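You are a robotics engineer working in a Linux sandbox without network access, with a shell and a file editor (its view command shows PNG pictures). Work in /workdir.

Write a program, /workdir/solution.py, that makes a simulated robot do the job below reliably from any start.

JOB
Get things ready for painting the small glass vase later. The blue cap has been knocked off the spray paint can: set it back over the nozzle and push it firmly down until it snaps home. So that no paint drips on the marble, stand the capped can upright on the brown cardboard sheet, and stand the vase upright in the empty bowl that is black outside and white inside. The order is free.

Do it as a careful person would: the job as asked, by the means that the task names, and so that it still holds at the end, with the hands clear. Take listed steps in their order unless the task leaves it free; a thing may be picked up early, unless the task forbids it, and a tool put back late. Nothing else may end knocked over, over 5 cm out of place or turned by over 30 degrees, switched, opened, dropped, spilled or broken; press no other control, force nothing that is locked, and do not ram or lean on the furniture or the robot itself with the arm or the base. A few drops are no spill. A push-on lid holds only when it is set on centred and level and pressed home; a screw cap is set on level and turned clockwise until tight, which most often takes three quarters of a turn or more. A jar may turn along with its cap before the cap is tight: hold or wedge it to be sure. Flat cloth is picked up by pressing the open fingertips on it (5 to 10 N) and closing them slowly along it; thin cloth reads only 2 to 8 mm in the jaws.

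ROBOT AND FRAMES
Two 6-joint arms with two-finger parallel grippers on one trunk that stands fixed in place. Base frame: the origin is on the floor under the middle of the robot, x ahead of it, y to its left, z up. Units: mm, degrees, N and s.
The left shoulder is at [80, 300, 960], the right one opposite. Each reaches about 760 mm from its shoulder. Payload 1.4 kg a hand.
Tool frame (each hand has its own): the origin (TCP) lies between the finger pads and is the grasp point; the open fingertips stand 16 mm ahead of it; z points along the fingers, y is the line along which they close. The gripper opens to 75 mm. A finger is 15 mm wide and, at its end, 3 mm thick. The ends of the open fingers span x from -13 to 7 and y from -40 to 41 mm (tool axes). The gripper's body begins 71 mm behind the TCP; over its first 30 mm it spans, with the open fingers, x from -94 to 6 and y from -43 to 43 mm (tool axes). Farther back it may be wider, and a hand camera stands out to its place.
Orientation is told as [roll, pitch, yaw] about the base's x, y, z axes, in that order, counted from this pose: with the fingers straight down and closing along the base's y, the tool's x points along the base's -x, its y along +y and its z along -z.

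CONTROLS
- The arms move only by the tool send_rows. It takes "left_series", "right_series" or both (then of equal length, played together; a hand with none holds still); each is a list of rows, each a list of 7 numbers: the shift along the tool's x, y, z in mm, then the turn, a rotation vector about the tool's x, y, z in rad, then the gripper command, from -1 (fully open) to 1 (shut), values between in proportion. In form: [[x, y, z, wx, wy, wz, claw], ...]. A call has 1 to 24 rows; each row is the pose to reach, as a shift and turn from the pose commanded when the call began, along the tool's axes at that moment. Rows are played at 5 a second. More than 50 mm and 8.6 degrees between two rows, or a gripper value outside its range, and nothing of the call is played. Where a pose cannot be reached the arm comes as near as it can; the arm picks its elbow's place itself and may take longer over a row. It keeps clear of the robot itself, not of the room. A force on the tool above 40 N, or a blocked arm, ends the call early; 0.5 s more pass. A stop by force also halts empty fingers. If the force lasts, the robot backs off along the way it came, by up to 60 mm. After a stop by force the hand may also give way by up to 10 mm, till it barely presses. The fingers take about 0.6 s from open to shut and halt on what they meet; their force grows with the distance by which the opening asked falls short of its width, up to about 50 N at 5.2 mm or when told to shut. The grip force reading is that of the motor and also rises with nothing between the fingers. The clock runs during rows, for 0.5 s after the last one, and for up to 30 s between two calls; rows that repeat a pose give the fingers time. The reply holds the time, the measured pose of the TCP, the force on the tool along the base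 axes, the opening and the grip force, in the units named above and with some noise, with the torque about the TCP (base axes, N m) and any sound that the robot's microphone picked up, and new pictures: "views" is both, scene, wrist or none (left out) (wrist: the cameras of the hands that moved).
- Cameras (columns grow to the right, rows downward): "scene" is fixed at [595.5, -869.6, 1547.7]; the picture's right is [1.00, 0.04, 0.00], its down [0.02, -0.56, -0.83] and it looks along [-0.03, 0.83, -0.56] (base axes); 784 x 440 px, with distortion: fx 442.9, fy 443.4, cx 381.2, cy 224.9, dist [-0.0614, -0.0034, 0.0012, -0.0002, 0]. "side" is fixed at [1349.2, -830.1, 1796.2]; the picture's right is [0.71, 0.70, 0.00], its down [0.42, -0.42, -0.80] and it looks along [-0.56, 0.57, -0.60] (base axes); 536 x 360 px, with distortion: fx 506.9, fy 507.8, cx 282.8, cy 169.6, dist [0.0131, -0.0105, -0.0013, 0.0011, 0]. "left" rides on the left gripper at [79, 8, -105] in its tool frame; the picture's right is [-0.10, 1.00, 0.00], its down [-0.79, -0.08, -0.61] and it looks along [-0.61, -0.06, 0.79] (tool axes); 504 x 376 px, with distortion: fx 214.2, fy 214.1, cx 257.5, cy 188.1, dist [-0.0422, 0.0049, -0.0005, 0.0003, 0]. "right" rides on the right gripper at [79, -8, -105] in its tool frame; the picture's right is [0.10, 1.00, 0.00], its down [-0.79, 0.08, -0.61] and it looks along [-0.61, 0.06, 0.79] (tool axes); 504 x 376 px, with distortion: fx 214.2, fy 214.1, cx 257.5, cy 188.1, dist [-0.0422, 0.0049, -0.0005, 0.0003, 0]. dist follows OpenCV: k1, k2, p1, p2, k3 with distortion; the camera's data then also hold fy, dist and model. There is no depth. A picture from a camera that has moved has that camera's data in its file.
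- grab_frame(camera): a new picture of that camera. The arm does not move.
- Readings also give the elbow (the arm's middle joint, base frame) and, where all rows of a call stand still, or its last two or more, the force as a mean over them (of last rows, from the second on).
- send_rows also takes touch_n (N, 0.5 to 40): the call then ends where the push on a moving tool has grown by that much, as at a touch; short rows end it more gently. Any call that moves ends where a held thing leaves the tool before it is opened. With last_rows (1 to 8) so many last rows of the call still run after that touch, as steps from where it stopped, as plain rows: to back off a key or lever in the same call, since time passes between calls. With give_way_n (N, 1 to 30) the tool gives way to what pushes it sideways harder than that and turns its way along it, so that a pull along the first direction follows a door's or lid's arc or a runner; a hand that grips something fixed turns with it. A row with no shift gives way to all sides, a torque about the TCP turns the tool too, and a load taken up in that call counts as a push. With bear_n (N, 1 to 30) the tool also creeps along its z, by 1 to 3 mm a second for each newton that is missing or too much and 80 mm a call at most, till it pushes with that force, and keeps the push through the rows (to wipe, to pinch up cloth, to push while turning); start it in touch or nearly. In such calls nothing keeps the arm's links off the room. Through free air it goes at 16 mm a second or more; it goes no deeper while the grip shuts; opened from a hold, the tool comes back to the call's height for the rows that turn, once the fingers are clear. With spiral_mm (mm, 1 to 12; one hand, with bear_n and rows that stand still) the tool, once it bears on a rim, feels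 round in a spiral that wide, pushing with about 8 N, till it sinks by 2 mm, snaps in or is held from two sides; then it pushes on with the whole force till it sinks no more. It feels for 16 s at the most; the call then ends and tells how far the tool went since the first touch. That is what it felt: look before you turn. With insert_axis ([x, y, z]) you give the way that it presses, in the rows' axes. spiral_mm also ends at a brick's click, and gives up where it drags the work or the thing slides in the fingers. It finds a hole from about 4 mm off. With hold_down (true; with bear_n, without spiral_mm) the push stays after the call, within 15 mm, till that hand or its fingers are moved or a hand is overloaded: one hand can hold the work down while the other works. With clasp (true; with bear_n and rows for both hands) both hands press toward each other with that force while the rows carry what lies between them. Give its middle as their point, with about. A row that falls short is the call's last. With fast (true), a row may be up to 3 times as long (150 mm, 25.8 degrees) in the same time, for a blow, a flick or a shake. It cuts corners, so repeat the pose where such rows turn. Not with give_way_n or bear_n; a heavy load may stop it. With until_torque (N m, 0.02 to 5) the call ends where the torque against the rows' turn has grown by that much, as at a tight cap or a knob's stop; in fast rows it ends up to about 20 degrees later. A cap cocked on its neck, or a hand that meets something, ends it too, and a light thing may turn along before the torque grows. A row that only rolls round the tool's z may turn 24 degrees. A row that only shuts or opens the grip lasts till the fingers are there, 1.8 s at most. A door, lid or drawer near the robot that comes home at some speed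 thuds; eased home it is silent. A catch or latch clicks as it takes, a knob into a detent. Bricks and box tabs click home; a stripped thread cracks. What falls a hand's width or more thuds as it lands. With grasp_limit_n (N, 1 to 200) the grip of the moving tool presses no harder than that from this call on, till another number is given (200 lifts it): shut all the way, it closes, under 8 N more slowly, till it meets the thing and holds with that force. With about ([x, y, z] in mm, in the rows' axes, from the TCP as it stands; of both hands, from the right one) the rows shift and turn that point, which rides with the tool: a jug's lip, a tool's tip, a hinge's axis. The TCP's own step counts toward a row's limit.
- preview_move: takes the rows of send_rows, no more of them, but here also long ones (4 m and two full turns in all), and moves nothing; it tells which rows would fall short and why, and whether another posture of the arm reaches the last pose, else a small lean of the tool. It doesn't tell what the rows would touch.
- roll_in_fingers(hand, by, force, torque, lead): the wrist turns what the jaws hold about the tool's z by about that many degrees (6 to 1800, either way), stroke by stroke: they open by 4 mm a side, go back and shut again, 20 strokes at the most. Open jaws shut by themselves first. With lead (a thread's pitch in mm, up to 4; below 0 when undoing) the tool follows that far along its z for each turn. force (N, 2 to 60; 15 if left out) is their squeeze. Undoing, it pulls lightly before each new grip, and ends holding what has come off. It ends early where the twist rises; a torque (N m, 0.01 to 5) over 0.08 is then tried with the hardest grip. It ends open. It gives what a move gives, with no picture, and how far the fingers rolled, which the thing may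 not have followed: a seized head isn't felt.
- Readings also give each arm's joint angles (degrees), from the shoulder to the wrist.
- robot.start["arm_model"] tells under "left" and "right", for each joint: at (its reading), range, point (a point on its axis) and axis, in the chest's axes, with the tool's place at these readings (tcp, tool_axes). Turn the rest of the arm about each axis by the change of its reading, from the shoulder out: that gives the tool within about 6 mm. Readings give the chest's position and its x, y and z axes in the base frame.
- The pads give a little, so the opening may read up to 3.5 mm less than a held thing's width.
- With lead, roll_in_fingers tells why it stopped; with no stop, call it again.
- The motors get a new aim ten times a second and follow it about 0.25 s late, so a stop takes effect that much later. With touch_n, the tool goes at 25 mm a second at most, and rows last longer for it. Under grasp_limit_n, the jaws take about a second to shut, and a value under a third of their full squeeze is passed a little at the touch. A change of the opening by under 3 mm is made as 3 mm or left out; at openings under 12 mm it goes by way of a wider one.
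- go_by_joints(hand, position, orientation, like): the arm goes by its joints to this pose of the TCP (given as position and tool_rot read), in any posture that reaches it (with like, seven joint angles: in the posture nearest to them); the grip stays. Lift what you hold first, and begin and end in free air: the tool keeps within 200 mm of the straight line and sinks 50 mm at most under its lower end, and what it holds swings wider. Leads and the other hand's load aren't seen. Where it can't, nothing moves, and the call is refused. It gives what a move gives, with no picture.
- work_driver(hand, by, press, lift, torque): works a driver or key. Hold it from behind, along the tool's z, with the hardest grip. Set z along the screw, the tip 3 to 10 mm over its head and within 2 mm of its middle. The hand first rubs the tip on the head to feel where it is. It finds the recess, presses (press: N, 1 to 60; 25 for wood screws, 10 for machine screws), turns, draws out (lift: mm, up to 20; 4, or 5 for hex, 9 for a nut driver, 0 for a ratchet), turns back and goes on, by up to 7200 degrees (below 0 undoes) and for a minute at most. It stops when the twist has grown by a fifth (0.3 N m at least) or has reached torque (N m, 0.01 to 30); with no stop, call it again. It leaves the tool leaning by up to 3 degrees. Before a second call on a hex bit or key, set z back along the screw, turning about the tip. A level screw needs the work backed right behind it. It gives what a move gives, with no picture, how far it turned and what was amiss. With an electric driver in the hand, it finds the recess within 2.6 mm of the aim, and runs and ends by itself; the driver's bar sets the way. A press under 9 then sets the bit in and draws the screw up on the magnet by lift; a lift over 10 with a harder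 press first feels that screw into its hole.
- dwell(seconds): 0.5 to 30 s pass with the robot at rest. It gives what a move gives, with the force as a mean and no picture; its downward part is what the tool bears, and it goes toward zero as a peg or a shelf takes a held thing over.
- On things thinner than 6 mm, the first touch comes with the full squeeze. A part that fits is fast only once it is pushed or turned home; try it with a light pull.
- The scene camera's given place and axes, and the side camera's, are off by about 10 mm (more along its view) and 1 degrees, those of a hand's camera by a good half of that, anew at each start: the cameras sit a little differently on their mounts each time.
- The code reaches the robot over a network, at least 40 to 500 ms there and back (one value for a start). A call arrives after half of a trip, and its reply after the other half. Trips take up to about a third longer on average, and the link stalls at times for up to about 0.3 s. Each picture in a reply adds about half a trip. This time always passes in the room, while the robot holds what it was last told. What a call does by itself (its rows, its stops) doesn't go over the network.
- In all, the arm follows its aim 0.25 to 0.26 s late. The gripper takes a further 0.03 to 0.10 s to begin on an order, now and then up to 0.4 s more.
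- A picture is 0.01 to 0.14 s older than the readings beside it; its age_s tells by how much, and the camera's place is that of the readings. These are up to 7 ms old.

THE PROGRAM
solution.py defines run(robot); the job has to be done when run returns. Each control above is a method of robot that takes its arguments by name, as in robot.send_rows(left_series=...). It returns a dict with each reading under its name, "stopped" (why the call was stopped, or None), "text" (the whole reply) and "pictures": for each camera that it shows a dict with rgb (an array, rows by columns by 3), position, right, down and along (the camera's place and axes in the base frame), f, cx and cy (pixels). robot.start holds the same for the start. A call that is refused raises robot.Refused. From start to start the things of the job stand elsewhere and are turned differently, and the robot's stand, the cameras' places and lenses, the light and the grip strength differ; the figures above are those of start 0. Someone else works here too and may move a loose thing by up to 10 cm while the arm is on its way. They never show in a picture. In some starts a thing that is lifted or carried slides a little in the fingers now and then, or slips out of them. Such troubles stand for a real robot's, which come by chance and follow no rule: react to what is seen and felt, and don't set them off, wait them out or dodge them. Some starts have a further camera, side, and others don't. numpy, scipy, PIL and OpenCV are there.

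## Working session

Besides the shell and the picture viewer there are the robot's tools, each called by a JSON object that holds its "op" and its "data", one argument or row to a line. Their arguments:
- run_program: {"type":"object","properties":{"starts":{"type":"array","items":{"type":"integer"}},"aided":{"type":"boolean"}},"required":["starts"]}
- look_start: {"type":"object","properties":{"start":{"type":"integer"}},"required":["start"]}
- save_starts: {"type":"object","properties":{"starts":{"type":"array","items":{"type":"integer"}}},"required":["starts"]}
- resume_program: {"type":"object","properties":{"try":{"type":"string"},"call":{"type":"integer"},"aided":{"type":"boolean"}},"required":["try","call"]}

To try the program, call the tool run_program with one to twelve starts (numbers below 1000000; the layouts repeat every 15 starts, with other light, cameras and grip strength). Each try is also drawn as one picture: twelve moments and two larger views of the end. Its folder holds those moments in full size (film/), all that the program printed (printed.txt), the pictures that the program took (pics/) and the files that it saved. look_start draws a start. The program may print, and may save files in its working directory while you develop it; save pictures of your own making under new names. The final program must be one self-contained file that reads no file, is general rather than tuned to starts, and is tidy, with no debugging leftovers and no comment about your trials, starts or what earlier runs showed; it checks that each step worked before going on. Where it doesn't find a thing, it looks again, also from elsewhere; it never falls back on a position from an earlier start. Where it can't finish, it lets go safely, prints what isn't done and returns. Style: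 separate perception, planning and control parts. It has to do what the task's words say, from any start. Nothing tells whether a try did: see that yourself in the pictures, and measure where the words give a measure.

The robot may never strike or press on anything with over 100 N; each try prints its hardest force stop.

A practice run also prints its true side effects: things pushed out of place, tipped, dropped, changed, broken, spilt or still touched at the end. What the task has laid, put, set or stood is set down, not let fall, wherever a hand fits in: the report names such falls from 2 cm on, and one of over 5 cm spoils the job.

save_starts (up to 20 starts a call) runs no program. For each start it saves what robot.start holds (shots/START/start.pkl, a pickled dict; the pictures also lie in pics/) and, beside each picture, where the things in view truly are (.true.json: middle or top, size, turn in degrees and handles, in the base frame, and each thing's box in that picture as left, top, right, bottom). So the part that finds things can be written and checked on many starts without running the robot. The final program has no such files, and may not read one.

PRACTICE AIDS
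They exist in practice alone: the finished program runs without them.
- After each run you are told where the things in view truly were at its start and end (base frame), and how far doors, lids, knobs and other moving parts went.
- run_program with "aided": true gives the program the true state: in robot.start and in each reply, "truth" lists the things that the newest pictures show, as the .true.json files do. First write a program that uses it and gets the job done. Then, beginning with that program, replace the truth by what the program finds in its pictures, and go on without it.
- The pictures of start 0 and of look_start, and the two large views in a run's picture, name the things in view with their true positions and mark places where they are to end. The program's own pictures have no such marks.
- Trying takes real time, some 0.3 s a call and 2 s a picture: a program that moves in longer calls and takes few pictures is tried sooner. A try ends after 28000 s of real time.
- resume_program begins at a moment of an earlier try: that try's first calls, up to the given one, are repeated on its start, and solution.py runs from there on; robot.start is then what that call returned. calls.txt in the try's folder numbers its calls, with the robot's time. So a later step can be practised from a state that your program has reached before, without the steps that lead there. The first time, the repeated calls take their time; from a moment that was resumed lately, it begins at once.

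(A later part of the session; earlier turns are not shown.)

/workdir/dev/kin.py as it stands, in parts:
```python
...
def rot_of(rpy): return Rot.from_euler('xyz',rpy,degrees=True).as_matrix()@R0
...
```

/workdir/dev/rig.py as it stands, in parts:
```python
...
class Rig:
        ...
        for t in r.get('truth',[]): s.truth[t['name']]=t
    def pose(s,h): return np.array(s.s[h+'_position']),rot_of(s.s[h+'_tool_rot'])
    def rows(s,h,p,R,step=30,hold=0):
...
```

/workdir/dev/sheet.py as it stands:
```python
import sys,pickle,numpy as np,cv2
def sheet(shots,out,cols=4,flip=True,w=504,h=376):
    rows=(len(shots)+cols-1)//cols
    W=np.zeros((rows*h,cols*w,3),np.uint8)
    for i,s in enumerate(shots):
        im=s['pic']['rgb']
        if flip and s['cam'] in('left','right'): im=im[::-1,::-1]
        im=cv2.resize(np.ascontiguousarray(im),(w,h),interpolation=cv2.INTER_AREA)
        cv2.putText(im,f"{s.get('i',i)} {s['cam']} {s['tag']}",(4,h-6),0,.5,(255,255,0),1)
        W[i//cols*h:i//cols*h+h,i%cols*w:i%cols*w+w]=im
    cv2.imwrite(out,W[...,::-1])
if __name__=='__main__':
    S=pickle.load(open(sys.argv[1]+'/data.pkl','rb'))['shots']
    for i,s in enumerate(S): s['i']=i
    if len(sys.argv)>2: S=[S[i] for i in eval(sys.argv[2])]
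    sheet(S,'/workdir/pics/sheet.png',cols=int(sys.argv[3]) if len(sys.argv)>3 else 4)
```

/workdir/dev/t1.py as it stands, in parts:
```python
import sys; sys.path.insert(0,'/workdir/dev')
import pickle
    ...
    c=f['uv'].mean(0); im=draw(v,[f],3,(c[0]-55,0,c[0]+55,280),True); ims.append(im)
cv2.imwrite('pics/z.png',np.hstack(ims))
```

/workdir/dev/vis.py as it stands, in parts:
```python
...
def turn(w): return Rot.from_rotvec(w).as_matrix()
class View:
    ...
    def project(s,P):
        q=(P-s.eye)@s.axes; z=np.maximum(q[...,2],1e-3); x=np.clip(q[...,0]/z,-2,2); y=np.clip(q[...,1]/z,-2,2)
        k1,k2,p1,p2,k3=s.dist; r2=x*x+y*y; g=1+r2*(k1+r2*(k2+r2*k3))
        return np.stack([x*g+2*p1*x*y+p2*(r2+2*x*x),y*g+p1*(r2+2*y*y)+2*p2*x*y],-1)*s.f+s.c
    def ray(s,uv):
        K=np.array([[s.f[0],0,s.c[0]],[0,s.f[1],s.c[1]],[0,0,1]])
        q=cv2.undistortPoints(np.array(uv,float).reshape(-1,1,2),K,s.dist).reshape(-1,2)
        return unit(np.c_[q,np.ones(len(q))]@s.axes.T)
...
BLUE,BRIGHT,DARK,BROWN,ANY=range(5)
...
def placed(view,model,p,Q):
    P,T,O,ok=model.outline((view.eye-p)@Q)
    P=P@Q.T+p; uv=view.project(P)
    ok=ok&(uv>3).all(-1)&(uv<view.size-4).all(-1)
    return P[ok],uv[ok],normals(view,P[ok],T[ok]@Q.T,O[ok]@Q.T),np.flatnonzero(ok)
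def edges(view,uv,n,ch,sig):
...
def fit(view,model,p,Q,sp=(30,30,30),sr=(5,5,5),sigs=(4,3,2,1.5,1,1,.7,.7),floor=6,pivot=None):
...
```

{"op": "run_program", "data": {
  "starts": [12,13,14],
  "aided": true
}}

```text
start 12: the program ran to its end; ended at 71 s after 57 calls; force stops 0; side effects: none; picture: runs/005_start12/film.png
truly, at the start (base frame, mm): spray paint can middle [596.0, -76.0, 998.0], turned -160.0 degrees; spray card top [545.0, -345.0, 913.0], turned 0.0 degrees; bud vase middle [437.0, 223.0, 968.0], turned -169.0 degrees; cereal bowl middle [617.0, 157.0, 944.0], turned 51.0 degrees; scrap cardboard sheet middle [545.0, -345.0, 912.0], turned 0.0 degrees; lid middle [470.0, -20.0, 933.0], turned -90.0 degrees; spray button middle [596.0, -76.0, 1096.0], slid to -0.0 (shut 0.0, open 3.0); left pot cupboard door middle [402.0, 381.0, 484.0], turned to 0.0 degrees (shut 0.0, open 108.0); clay plant pot middle [730.0, 400.0, 969.0], turned -90.0 degrees
truly, at the end (base frame, mm): spray paint can middle [596.0, -76.0, 998.0], turned -160.0 degrees; spray card top [545.0, -345.0, 913.0], turned 0.0 degrees; bud vase middle [401.0, 185.0, 968.0], turned -169.0 degrees; cereal bowl middle [617.0, 157.0, 944.0], turned 51.0 degrees; lid middle [470.0, -20.0, 933.0], turned -90.0 degrees; spray button middle [596.0, -76.0, 1096.0], slid to -0.0 (shut 0.0, open 3.0); scrap cardboard sheet middle [545.0, -345.0, 912.0], turned 0.0 degrees; clay plant pot middle [730.0, 400.0, 969.0], turned -90.0 degrees
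truly, parts that move: spray button slides from 0 (shut) to 3 (open) mm: -0 at the start, -0 to -0 on the way, -0 at the end; left pot cupboard door turns from 0 (shut) to 108 (open) degrees: 0 at the start, 0 to 0 on the way, 0 at the end
52.9
26.0
0.0
74.5
52.9
26.0
0.0
74.8

start 13: the program ran to its end; ended at 58 s after 57 calls; force stops 0; side effects: none; picture: runs/005_start13/film.png
truly, at the start (base frame, mm): spray paint can middle [706.0, -121.0, 998.0], turned 64.0 degrees; spray card top [720.0, -361.0, 913.0], turned -5.0 degrees; bud vase middle [545.0, 136.0, 968.0], turned -165.0 degrees; cereal bowl middle [722.0, 181.0, 944.0], turned 95.0 degrees; scrap cardboard sheet middle [720.0, -361.0, 912.0], turned -5.0 degrees; lid middle [620.0, -20.0, 933.0], turned -90.0 degrees; spray button middle [706.0, -121.0, 1096.0], slid to -0.0 (shut 0.0, open 3.0); left pot cupboard door middle [552.0, 381.0, 484.0], turned to 0.0 degrees (shut 0.0, open 108.0)
truly, at the end (base frame, mm): spray paint can middle [706.0, -121.0, 998.0], turned 64.0 degrees; spray card top [720.0, -361.0, 913.0], turned -5.0 degrees; bud vase middle [568.0, 79.0, 968.0], turned -167.0 degrees; cereal bowl middle [722.0, 181.0, 944.0], turned 95.0 degrees; lid middle [620.0, -20.0, 933.0], turned -90.0 degrees; spray button middle [706.0, -121.0, 1096.0], slid to -0.0 (shut 0.0, open 3.0); scrap cardboard sheet middle [720.0, -361.0, 912.0], turned -5.0 degrees; clay plant pot middle [880.0, 400.0, 969.0], turned -90.0 degrees
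truly, parts that move: spray button slides from 0 (shut) to 3 (open) mm: -0 at the start, -0 to -0 on the way, -0 at the end; left pot cupboard door turns from 0 (shut) to 108 (open) degrees: 0 at the start, 0 to 0 on the way, 0 at the end
52.9
26.0
0.0
75.0
52.9
26.0
0.0
74.8

start 14: the program ran to its end; ended at 64 s after 57 calls; force stops 0; side effects: none; picture: runs/005_start14/film.png
truly, at the start (base frame, mm): spray paint can middle [605.0, -62.0, 998.0], turned -27.0 degrees; spray card top [581.0, -315.0, 913.0], turned -179.0 degrees; bud vase middle [431.0, 201.0, 968.0], turned 1.0 degrees; cereal bowl middle [653.0, 143.0, 944.0], turned -81.0 degrees; scrap cardboard sheet middle [581.0, -315.0, 912.0], turned -179.0 degrees; lid middle [520.0, 30.0, 933.0], turned -90.0 degrees; top tool unit drawer middle [649.0, -517.0, 771.0], slid to 0.0 (shut 0.0, open 475.0); potting scoop middle [550.0, -650.0, 931.0], turned 0.0 degrees; spray button middle [605.0, -62.0, 1096.0], slid to -0.0 (shut 0.0, open 3.0); left pot cupboard door middle [452.0, 431.0, 484.0], turned to 0.0 degrees (shut 0.0, open 108.0)
truly, at the end (base frame, mm): spray paint can middle [605.0, -62.0, 998.0], turned -27.0 degrees; spray card top [581.0, -315.0, 913.0], turned -179.0 degrees; bud vase middle [431.0, 201.0, 968.0], turned 1.0 degrees; cereal bowl middle [653.0, 143.0, 944.0], turned -81.0 degrees; spray button middle [605.0, -62.0, 1096.0], slid to -0.0 (shut 0.0, open 3.0); lid middle [520.0, 30.0, 933.0], turned -90.0 degrees; scrap cardboard sheet middle [581.0, -315.0, 912.0], turned -179.0 degrees; clay plant pot middle [780.0, 450.0, 969.0], turned -90.0 degrees
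truly, parts that move: top tool unit drawer slides from 0 (shut) to 475 (open) mm: 0 at the start, 0 to 0 on the way, 0 at the end; spray button slides from 0 (shut) to 3 (open) mm: -0 at the start, -0 to -0 on the way, -0 at the end; left pot cupboard door turns from 0 (shut) to 108 (open) degrees: 0 at the start, 0 to 0 on the way, 0 at the end
53.0
26.0
0.0
75.0
53.0
26.0
0.0
75.0
```

```bash
cd /workdir; python3 - <<'E'
import pickle
for r in(12,13):
    S=pickle.load(open(f'runs/005_start{r}/data.pkl','rb'))['shots']
    for i,s in enumerate(S[8:]): print(r,i+8,s['tag'],s['read']['time'],s['truth']['bud vase']['centre'],s['read']['left_position'])
E
python3 dev/sheet.py runs/005_start13 "[4,5,6,7,9,10,11,12,13,14,15,16]"
```

```text
12 8 look 36.3 [437.0, 223.0, 968.0] [439.8, 300.7, 1230.0]
12 9 look 40.5 [437.0, 223.0, 968.0] [370.5, 187.1, 1119.9]
12 10 lid 43.6 [437.0, 223.0, 968.0] [371.0, 186.6, 1120.2]
12 11 lid 46.4 [437.0, 223.0, 968.0] [371.2, 186.4, 1120.2]
12 12 lid 49.0 [437.0, 223.0, 968.0] [371.2, 186.3, 1120.3]
12 13 bud vase 54.4 [437.0, 223.0, 968.0] [309.4, 248.8, 1099.9]
12 14 bud vase 57.0 [437.0, 223.0, 968.0] [358.4, 239.1, 1068.7]
12 15 bud vase 59.7 [401.0, 185.0, 968.0] [367.9, 237.5, 1029.5]
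12 16 bud vase 62.6 [401.0, 185.0, 968.0] [377.3, 235.1, 1009.1]
12 17 cereal bowl 69.0 [401.0, 185.0, 968.0] [511.4, 183.5, 1111.4]
13 8 look 30.4 [545.0, 136.0, 968.0] [439.0, 300.0, 1229.9]
13 9 look 33.9 [545.0, 136.0, 968.0] [370.4, 186.9, 1119.5]
13 10 lid 36.6 [545.0, 136.0, 968.0] [370.5, 186.9, 1119.6]
13 11 lid 38.9 [545.0, 136.0, 968.0] [370.5, 186.8, 1119.6]
13 12 lid 40.8 [545.0, 136.0, 968.0] [370.5, 186.7, 1119.7]
13 13 bud vase 44.9 [545.0, 136.0, 968.0] [422.5, 176.5, 1099.3]
13 14 bud vase 46.8 [568.0, 79.0, 968.0] [469.8, 161.6, 1067.4]
13 15 bud vase 48.6 [568.0, 79.0, 968.0] [478.3, 159.1, 1030.2]
13 16 bud vase 50.7 [568.0, 79.0, 968.0] [487.9, 155.4, 1008.1]
13 17 cereal bowl 56.0 [568.0, 79.0, 968.0] [614.7, 200.6, 1097.5]
```

View /workdir/pics/sheet.png

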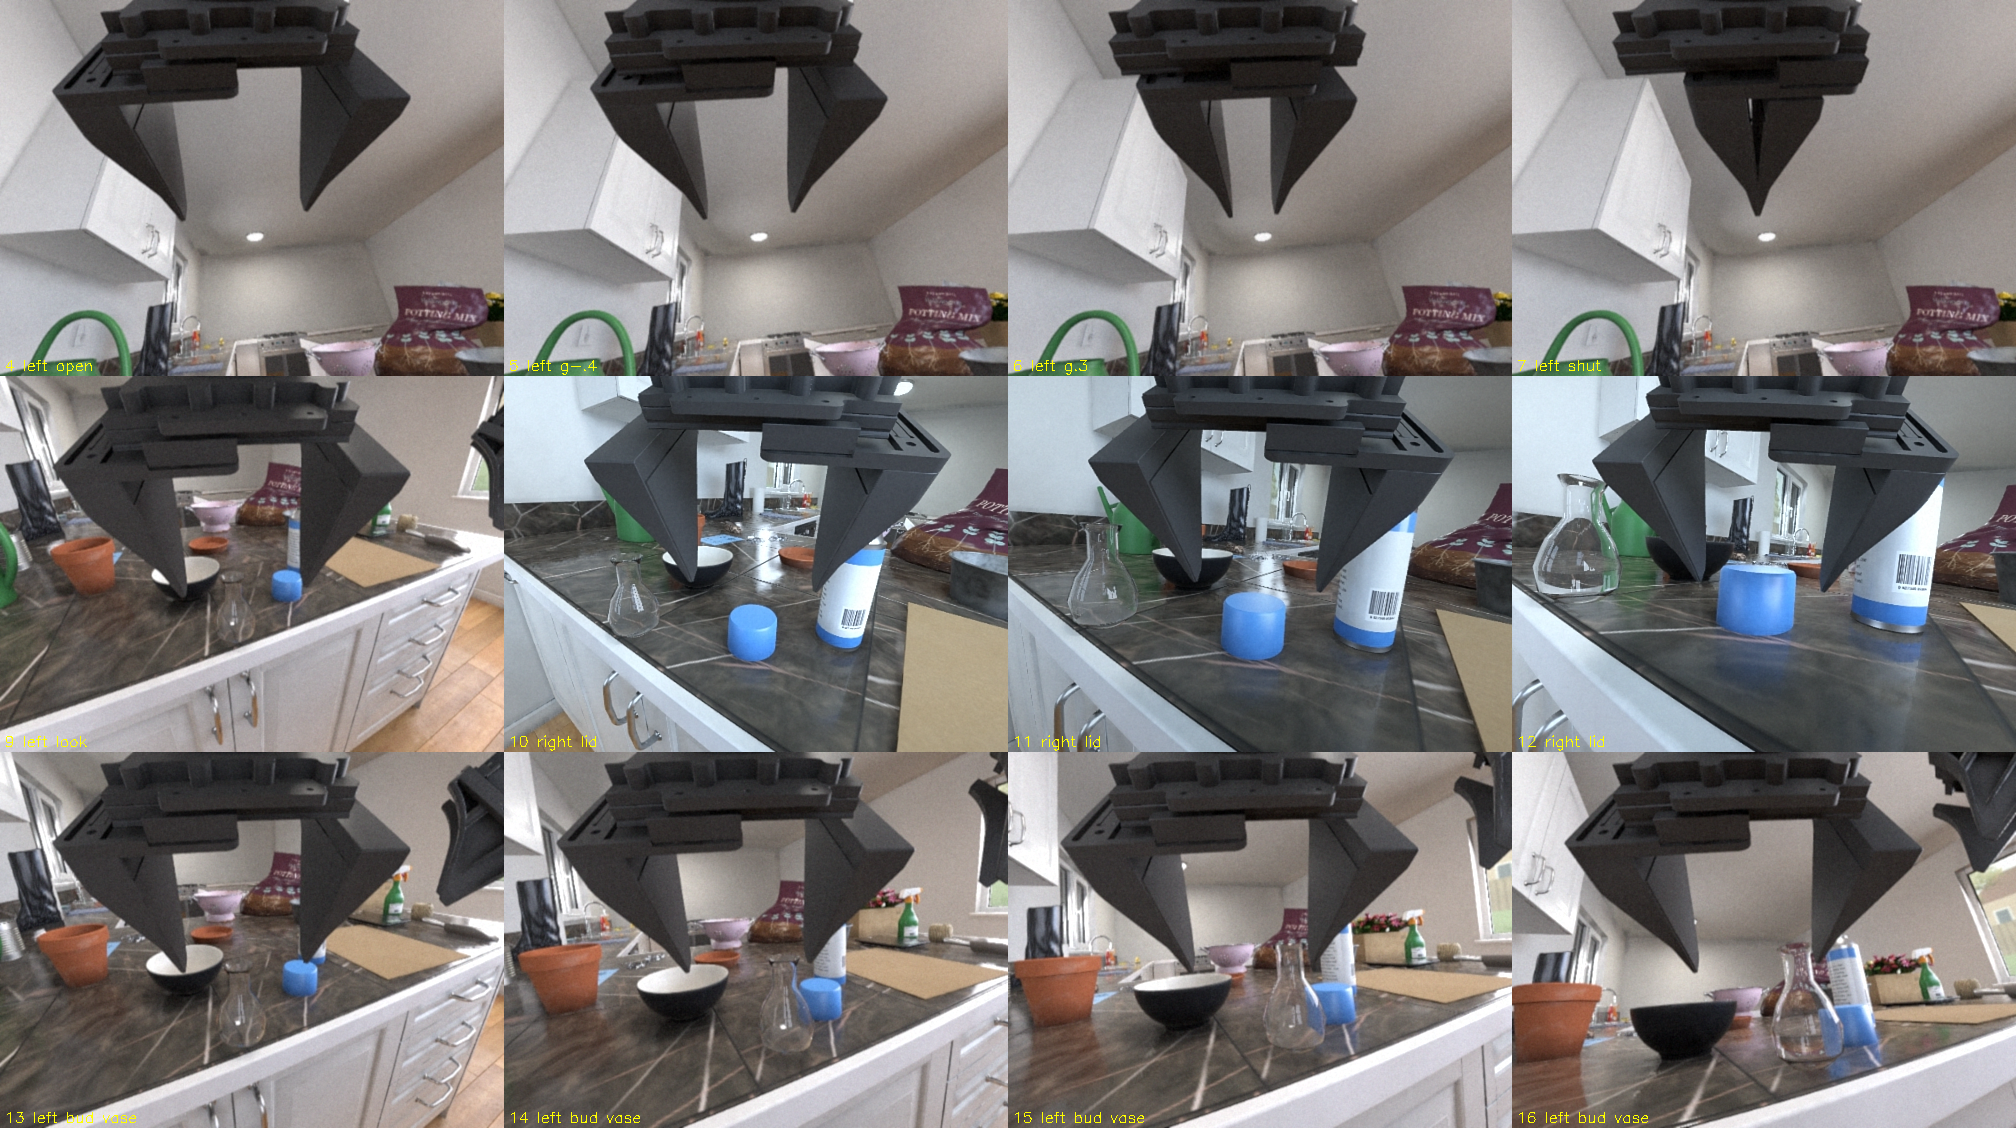

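```bash
cd /workdir; cat > dev/t2.py <<'E'
import sys; sys.path.insert(0,'/workdir/dev')
import pickle
from vis import *
S=pickle.load(open('runs/005_start13/data.pkl','rb'))['shots']
ims=[]
for i in(4,6):
    g=cv2.GaussianBlur(S[i]['pic']['rgb'].mean(-1).astype(np.float32),(0,0),.6)
    G=cv2.resize(g,None,fx=4,fy=4,interpolation=cv2.INTER_CUBIC)
    m=(G<108).astype(np.uint8); m[:150*4]=0; m[:,:80*4]=0
    cs,_=cv2.findContours(m,cv2.RETR_EXTERNAL,cv2.CHAIN_APPROX_NONE); c=max(cs,key=len)
    a=cv2.approxPolyDP(c,2.5,True)[:,0]
    im=cv2.resize(S[i]['pic']['rgb'],None,fx=4,fy=4,interpolation=cv2.INTER_CUBIC)[...,::-1].copy()
    out=[]
    for k,(u,v) in enumerate(a):
        if v>312*4: continue
        cv2.circle(im,(u,v),3,(0,255,0),-1); cv2.putText(im,str(k),(u+4,v),0,.6,(0,255,255),2); out.append((k,float((u+.5)/4-.5),float((v+.5)/4-.5)))
    print(i,S[i]['read']['left_opening'],out)
    ims.append(im[145*4:320*4,85*4:460*4])
cv2.imwrite('pics/z.png',cv2.resize(np.vstack(ims),None,fx=.8,fy=.8,interpolation=cv2.INTER_AREA))
E
python3 dev/t2.py
```

```text
4 75.0 [(0, 450.375, 283.875), (1, 446.625, 277.375), (2, 419.875, 240.125), (3, 411.625, 231.375), (4, 345.125, 180.875), (5, 327.875, 161.625), (6, 325.875, 157.125), (7, 322.125, 153.125), (8, 317.375, 155.375), (9, 316.125, 174.125), (10, 321.875, 215.375), (11, 329.125, 259.375), (12, 330.125, 261.375), (13, 330.125, 265.875), (14, 332.375, 270.625), (15, 330.375, 272.875), (16, 277.125, 275.875), (17, 269.375, 278.125), (18, 265.125, 282.375), (19, 264.875, 291.875), (20, 266.625, 304.875), (21, 265.375, 306.125), (22, 203.875, 307.875), (23, 202.625, 305.875), (24, 202.125, 300.625), (25, 203.875, 233.125), (26, 203.625, 177.375), (27, 200.375, 166.375), (28, 199.125, 164.375), (29, 196.375, 163.375), (30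, 193.125, 166.125), (31, 175.125, 190.875), (32, 104.125, 258.375), (33, 93.125, 276.375), (34, 93.125, 278.875), (35, 95.375, 281.625), (58, 449.625, 286.375)]
6 26.0 [(0, 282.625, 157.375), (1, 280.875, 157.125), (2, 278.625, 158.625), (3, 279.375, 182.125), (4, 280.875, 201.125), (5, 290.625, 274.375), (6, 287.125, 275.625), (7, 246.125, 277.625), (8, 241.375, 276.875), (9, 241.125, 202.125), (10, 239.875, 177.125), (11, 237.375, 162.625), (12, 236.125, 161.125), (13, 233.375, 161.125), (14, 221.125, 184.875), (15, 217.125, 190.625), (16, 161.375, 256.625), (17, 154.375, 273.625), (18, 155.125, 278.875), (19, 176.625, 307.625), (20, 175.625, 308.625), (21, 155.125, 309.375), (22, 154.125, 310.625), (45, 390.875, 304.875), (46, 390.125, 300.375), (47, 388.625, 299.375), (48, 372.625, 299.625), (49, 372.875, 296.625), (50, 375.375, 291.125), (51, 374.875, 287.875), (52, 355.625, 245.375), (53, 349.875, 237.125), (54, 334.875, 221.375), (55, 329.875, 214.125), (56, 298.625, 183.375)]
```

View /workdir/pics/z.png

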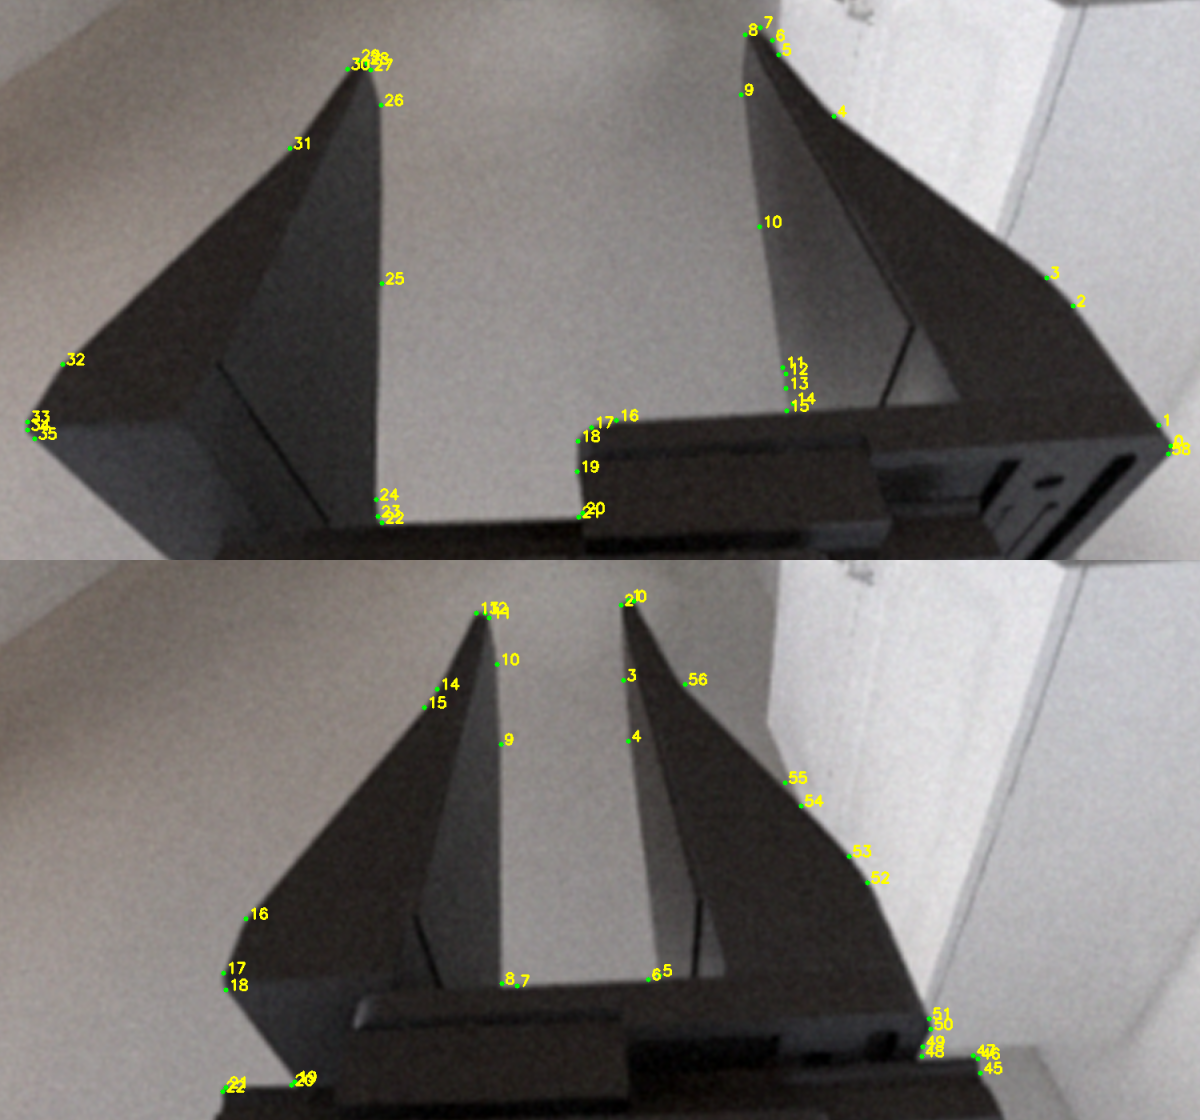

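```bash
cd /workdir; cat > dev/t3.py <<'E'
import sys; sys.path.insert(0,'/workdir/dev')
import pickle,glob
from vis import *
from kin import rot_of
np.set_printoptions(precision=1,suppress=True,linewidth=160)
def toolview(pic,read,h):
    v=View(pic); p=np.array(read[h+'_position']); R=rot_of(read[h+'_tool_rot'])
    v.eye=(v.eye-p)@R; v.axes=R.T@v.axes; return v
S=pickle.load(open('runs/005_start13/data.pkl','rb'))['shots']
v=toolview(S[4]['pic'],S[4]['read'],'left'); print(v.eye,v.axes.T*100)
def tri(a,b,s):
    r1,r2=v.ray([a,b]); o1=v.eye-[0,s*37.5,0]; o2=v.eye-[0,s*13,0]
    t=np.linalg.lstsq(np.c_[r1,-r2],o2-o1,rcond=None)[0]; return (o1+t[0]*r1+o2+t[1]*r2)/2
plain=[tri(*x,-1) for x in[((202.5,277),(241.3,275)),((203.6,177.4),(240,175)),((199.5,163.4),(237,161)),((194.5,163.7),(232.8,161.2)),((175.1,190.9),(219,188)),((104.1,258.4),(161.4,256.6)),((92.5,278),(153.5,276.5)),((127,310),(176.6,307.6))]]
rack=[tri(*x,1) for x in[((329.1,259.4),(288.8,262)),((316.1,174.1),(279,177)),((317.4,154.5),(278.6,157.5)),((322.5,153.8),(283,157)),((345.1,180.9),(298.6,183.4)),((416,234.5),(353,240.5)),((450.8,284),(375.8,290))]]
bar=[tri(*x,1) for x in[((330,273),(262,277)),((274,276.2),(205,280))]]
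L=[np.array(plain),np.array(rack),np.array(bar)]; side=[-1,1,1]; sign=[1,-1,1]
for l in L: print(l)
V=np.vstack(L); segs=[]; k=0
for l,s,g in zip(L,side,sign):
    for i in range(len(l)-1):
        n=max(1,int(np.linalg.norm(l[i+1]-l[i])/2.5))
        segs+=[(k+i,k+i+1,(j+.5)/n,s,g) for j in range(n)]
    k+=len(l)
segs=np.array(segs); i0,i1=segs[:,0].astype(int),segs[:,1].astype(int); tt=segs[:,2:3]
class Fing:
    def __init__(s,V,h,o): s.V=V; s.m=np.array([1,1 if h=='left' else -1,1]); s.o=o; s.ch=np.full(len(segs),DARK)
    def outline(s,eye):
        P=(s.V[i0]*(1-tt)+s.V[i1]*tt+segs[:,3:4]*[0,s.o/2,0]); T=s.V[i1]-s.V[i0]
        O=np.cross(P-[79,8,-105],T)*segs[:,4:5]*-1
        return P*s.m,T*s.m,O*s.m,np.ones(len(P),bool)
groups=[]
for r in(12,13,14):
    S=pickle.load(open(f'runs/005_start{r}/data.pkl','rb'))['shots']
    for h,ids in(('right',(0,1,2)),('left',(4,5,6))): groups.append([h,[(toolview(S[i]['pic'],S[i]['read'],h),S[i]['read'][h+'_opening']) for i in ids],None,None,r])
for s in range(40):
    if s%15==11: continue
    d=pickle.load(open(f'shots/{s}/start.pkl','rb'))
    for h in('left','right'): groups.append([h,[(toolview(d['pictures'][h],d,h),75.)],None,None,s])
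V0=V.copy()
for it in range(8):
    A=np.eye(V.size)/5**2; b=-(V-V0).ravel()/5**2; X=[];sup=[]
    for G in groups:
        h,vs,p,Q,_=G
        if p is None:
            best=max((fit(vs[0][0],Fing(V,h,vs[0][1]),np.array([-.6,0,.8])*k,np.eye(3),(10,10,10),(.6,.6,.6),sigs=(12,8,6,4,3,2,1.5,1,1)) for k in(-12,0,12)),key=lambda f:f['sup']); p,Q=best['p'],best['Q']
        Hp=np.diag(1/np.r_[10,10,10,np.radians([.6,.6,.6])]**2); x0=np.r_[p+Q@[79,0,-105]-[79,0,-105],Rot.from_matrix(Q).as_rotvec()]; bp=-Hp@x0; Hps=np.zeros((6,V.size)); Hs=np.zeros((V.size,V.size)); bs=np.zeros(V.size); c=p+Q@[79,0,-105]
        for v,o in vs:
            m=Fing(V,h,o); P,uv,n,idx=placed(v,m,p,Q); sig=2 if it<2 else 1; off,g=edges(v,uv,n,m.ch[idx],sig)
            w=g**2/(g**2+36)/(1+(off/sig)**2)**2*(4 if len(vs)>1 else 1)
            Jt=np.stack([((v.project(P+e*.1)-uv)*n).sum(-1)/.1 for e in np.eye(3)],-1); J=np.c_[Jt,np.cross(P-c,Jt)]
            Sv=np.zeros((len(P),len(V),3)); Jl=(Jt@Q)*m.m; ar=np.arange(len(P)); Sv[ar,i0[idx]]+=Jl*(1-tt[idx]); Sv[ar,i1[idx]]+=Jl*tt[idx]; Sv=Sv.reshape(len(P),-1)
            Hp+=J.T@(J*w[:,None]); bp+=J.T@(w*off); Hps+=J.T@(Sv*w[:,None]); Hs+=Sv.T@(Sv*w[:,None]); bs+=Sv.T@(w*off); sup.append((abs(off)<.5).mean())
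        A+=Hs-Hps.T@np.linalg.solve(Hp,Hps); b+=bs-Hps.T@np.linalg.solve(Hp,bp); G[2:4]=p,Q; X.append((Hp,bp,Hps,c,x0))
    dV=np.linalg.solve(A,b); V=V+dV.reshape(-1,3)
    for G,(Hp,bp,Hps,c,x0) in zip(groups,X):
        dx=np.linalg.solve(Hp,bp-Hps@dV); Q=turn(dx[3:])@G[3]; G[2:4]=c+dx[:3]-Q@[79,0,-105],Q
    x=np.array([k[4] for k in X]); x[:,3:]*=57.3
    print(it,abs(dV).max(),np.mean(sup),np.min(sup),x.mean(0),x.std(0))
print(V); pickle.dump(V,open('dev/V.pkl','wb'))
print('along/perp',(x[:,:3]@[-.61,0,.79]).std(),(x[:,:3]@[.79,0,.61]).std(),abs(x).max(0))
for G,k in zip(groups,x):
    if G[4] in(12,13,14): print(G[0],G[4],len(G[1]),k,G[2])
E
time python3 dev/t3.py
```

```text
[  78.5    7.8 -104.6] [[ -9.7  99.5  -0.1]
 [-78.6  -7.7 -61.3]
 [-61.   -5.9  79. ]]
[[-42.6  -1.1 -34. ]
 [  0.6   1.6  12.2]
 [ 10.3   1.   14.1]
 [ 12.   -1.2  11.3]
 [ 10.5  -6.7 -13.5]
 [ 10.6 -23.7 -55.5]
 [ 10.  -24.  -63.6]
 [-20.9 -26.6 -61.9]]
[[-38.7   2.6 -29.2]
 [ -4.    1.1  12.5]
 [  9.4   1.6  14.9]
 [ 10.6   4.2  13. ]
 [  8.6  10.  -13.2]
 [  8.7  25.3 -51.8]
 [  6.8  26.6 -70.9]]
[[  5.6 -10.7 -63.2]
 [  8.8 -30.8 -65.1]]
0 4.8359250243639815 0.1865262870880786 0.08571428571428572 [ 2.8 -1.4 -5.4  0.   0.   0. ] [7.9 4.9 7.3 0.2 0.1 0.1]
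1 3.890470280007236 0.17696450478047585 0.06428571428571428 [ 1.2 -1.4 -2.3  0.  -0.   0. ] [7.9 4.6 7.3 0.2 0.3 0.2]
2 1.4800336237115679 0.21244263476492495 0.11428571428571428 [ 1.4 -1.4 -2.4  0.  -0.   0. ] [7.8 4.5 7.3 0.2 0.3 0.2]
3 1.656612902592365 0.2165371838910528 0.12857142857142856 [ 1.6 -1.3 -2.4  0.  -0.   0. ] [7.7 4.6 7.3 0.2 0.2 0.2]
4 1.474581994797186 0.21988946704404683 0.10714285714285714 [ 1.7 -1.3 -2.5  0.  -0.   0. ] [7.7 4.5 7.2 0.2 0.2 0.2]
5 1.297791543818331 0.21996326818550446 0.09285714285714286 [ 1.8 -1.3 -2.4 -0.  -0.   0. ] [7.6 4.5 7.2 0.2 0.2 0.2]
6 0.5630744577477479 0.2211030699690281 0.11428571428571428 [ 1.8 -1.3 -2.5 -0.  -0.   0. ] [7.6 4.5 7.2 0.2 0.2 0.2]
7 2.1090524294170265 0.22543160397016068 0.11428571428571428 [ 1.8 -1.3 -2.5 -0.  -0.   0. ] [7.6 4.5 7.2 0.2 0.2 0.2]
[[-42.   -1.4 -34.5]
 [  4.1   3.7   8.4]
 [  9.3   0.3  12.4]
 [ 21.4   4.8   6.7]
 [ 14.7  -1.8 -18.9]
 [ 13.3 -20.5 -58.2]
 [  8.9 -25.4 -65.3]
 [-20.8 -25.3 -64.9]
 [-34.    2.7 -32.3]
 [ -4.8   3.4  10.9]
 [  6.1   0.8   6.3]
 [ 15.3   3.8  15.8]
 [ 14.6   6.9 -22.7]
 [ 10.3  25.6 -54. ]
 [ 10.1  25.2 -70.9]
 [  8.   -8.4 -66.9]
 [  8.6 -27.  -67.2]]
along/perp 9.991048447176484 3.0700056387911028 [20.8 13.4 19.1  0.7  0.8  0.8]
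right 12 3 [-11.2  -1.3   3.5   0.2   0.2   0.6] [-10.8  -2.5   3.8]
left 12 3 [-13.1  -3.4  13.3   0.2   0.2  -0.3] [-12.5  -3.3  13.5]
right 13 3 [-2.8  3.3 -5.3  0.1  0.1 -0.8] [-2.7  4.2 -5.3]
left 13 3 [-9.2 -1.7  2.6  0.  -0.1  0. ] [-9.4 -1.8  2.5]
right 14 3 [-14.4  -0.4   1.3  -0.7  -0.3   0.4] [-15.    0.3   0.9]
left 14 3 [ 11.2  -0.  -14.1   0.3  -0.3   0.5] [ 10.7  -1.3 -14.5]
left 12 1 [-20.8  -5.4  14.2  -0.2   0.1   0.1] [-20.6  -5.2  14.3]
right 12 1 [ 6.1  1.5 -5.1  0.1  0.  -0.1] [ 6.2  1.4 -5. ]
left 13 1 [ 2.  -7.4 -3.5  0.2 -0.1  0. ] [ 1.6 -7.7 -3.6]
right 13 1 [ 1.1 -7.  -7.   0.   0.   0.1] [ 1.1 -7.1 -6.9]
left 14 1 [ 6.1 -0.1 -5.3  0.3 -0.1 -0.1] [ 5.8 -0.5 -5.3]
right 14 1 [-3.9 -3.5 11.5  0.2  0.  -0.1] [-4.  -3.7 11.5]
real	0m5.599s
user	0m5.409s
sys	0m0.296s
```

```bash
cd /workdir; sed -i 's/\*segs\[:,4:5\]\*-1/*segs[:,4:5]/' dev/t3.py; python3 dev/t3.py | tail -38
```

```text
0 12.23528264176091 0.8109422492401216 0.3142857142857143 [-3.8 -0.6  2.5  0.1 -0.7  0.1] [5.3 3.6 5.7 0.3 0.3 0.5]
1 2.2534743117361242 0.905699088145897 0.65 [-1.3 -0.4  0.8  0.1 -0.   0.1] [5.2 2.8 5.6 0.3 0.3 0.3]
2 1.312947765624976 0.9098024316109422 0.6428571428571429 [-1.2 -0.4  0.8  0.1 -0.   0.1] [5.2 2.8 5.6 0.3 0.3 0.3]
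3 1.0555640677831046 0.9104103343465043 0.6785714285714286 [-1.3 -0.5  0.7  0.1 -0.   0.1] [5.2 2.8 5.6 0.3 0.3 0.2]
4 0.8250768544785235 0.911322188449848 0.6714285714285714 [-1.3 -0.5  0.7  0.1 -0.   0.1] [5.2 2.8 5.6 0.3 0.3 0.2]
5 0.6650660061545698 0.9095744680851063 0.6857142857142857 [-1.3 -0.5  0.7  0.1 -0.   0.1] [5.2 2.8 5.6 0.3 0.3 0.2]
6 1.6859678502886308 0.9109422492401217 0.7357142857142858 [-1.3 -0.5  0.6  0.1 -0.   0.1] [5.2 2.8 5.6 0.3 0.3 0.2]
7 0.8628081619306873 0.9164893617021276 0.7928571428571428 [-1.3 -0.5  0.7  0.1 -0.   0.1] [5.2 2.8 5.6 0.3 0.3 0.3]
[[-38.5  -1.4 -24.7]
 [ -4.8   0.3  12.9]
 [  7.7  -0.5  14.8]
 [  7.4  -2.9  11.7]
 [  7.6  -7.2 -13.6]
 [  7.5 -24.9 -55.3]
 [  7.2 -25.2 -63.1]
 [-18.5 -25.1 -63.1]
 [-36.2   1.1 -21. ]
 [ -6.1  -0.2  13.1]
 [  7.2   0.5  15.6]
 [  6.9   2.9  12.5]
 [  7.1   7.2 -13.1]
 [  6.8  23.2 -51.1]
 [  4.8  24.7 -75.8]
 [  7.6  -3.  -65.2]
 [  7.3 -25.2 -65. ]]
along/perp 6.857156402774738 3.3914829444645864 [12.1  8.1 14.5  0.8  0.7  0.7]
right 12 3 [-9.1  1.   6.5  0.1 -0.5 -0.7] [-10.    1.7   5.8]
left 12 3 [  8.7  -2.2 -12.3   0.7   0.4   0. ] [  9.5  -3.4 -11.7]
right 13 3 [ 1.7 -1.9 -5.2  0.   0.3  0.2] [ 2.4 -2.2 -4.8]
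left 13 3 [ 2.8  2.6 -1.3  0.2  0.3  0.6] [ 3.4  1.4 -0.9]
right 14 3 [-1.6 -4.  -2.1 -0.6 -0.2  0.1] [-1.9 -3.  -2.4]
left 14 3 [-5.4  3.5  4.   0.2 -0.3 -0.6] [-5.9  4.   3.7]
left 12 1 [  9.   -2.9 -12.7   0.6   0.3  -0.3] [  9.7  -3.7 -12.2]
right 12 1 [-8.7  2.1  6.   0.3 -0.4 -0.2] [-9.3  1.8  5.5]
left 13 1 [ 3.7  2.4 -2.1  0.   0.3  0.4] [ 4.2  1.8 -1.7]
right 13 1 [ 2.1 -2.4 -5.3  0.   0.3  0.1] [ 2.7 -2.5 -4.9]
left 14 1 [-4.8  4.4  3.2  0.2 -0.1 -0.2] [-5.   4.3  3. ]
right 14 1 [-1.  -3.4 -2.2 -0.6 -0.2  0.3] [-1.3 -2.7 -2.5]
```

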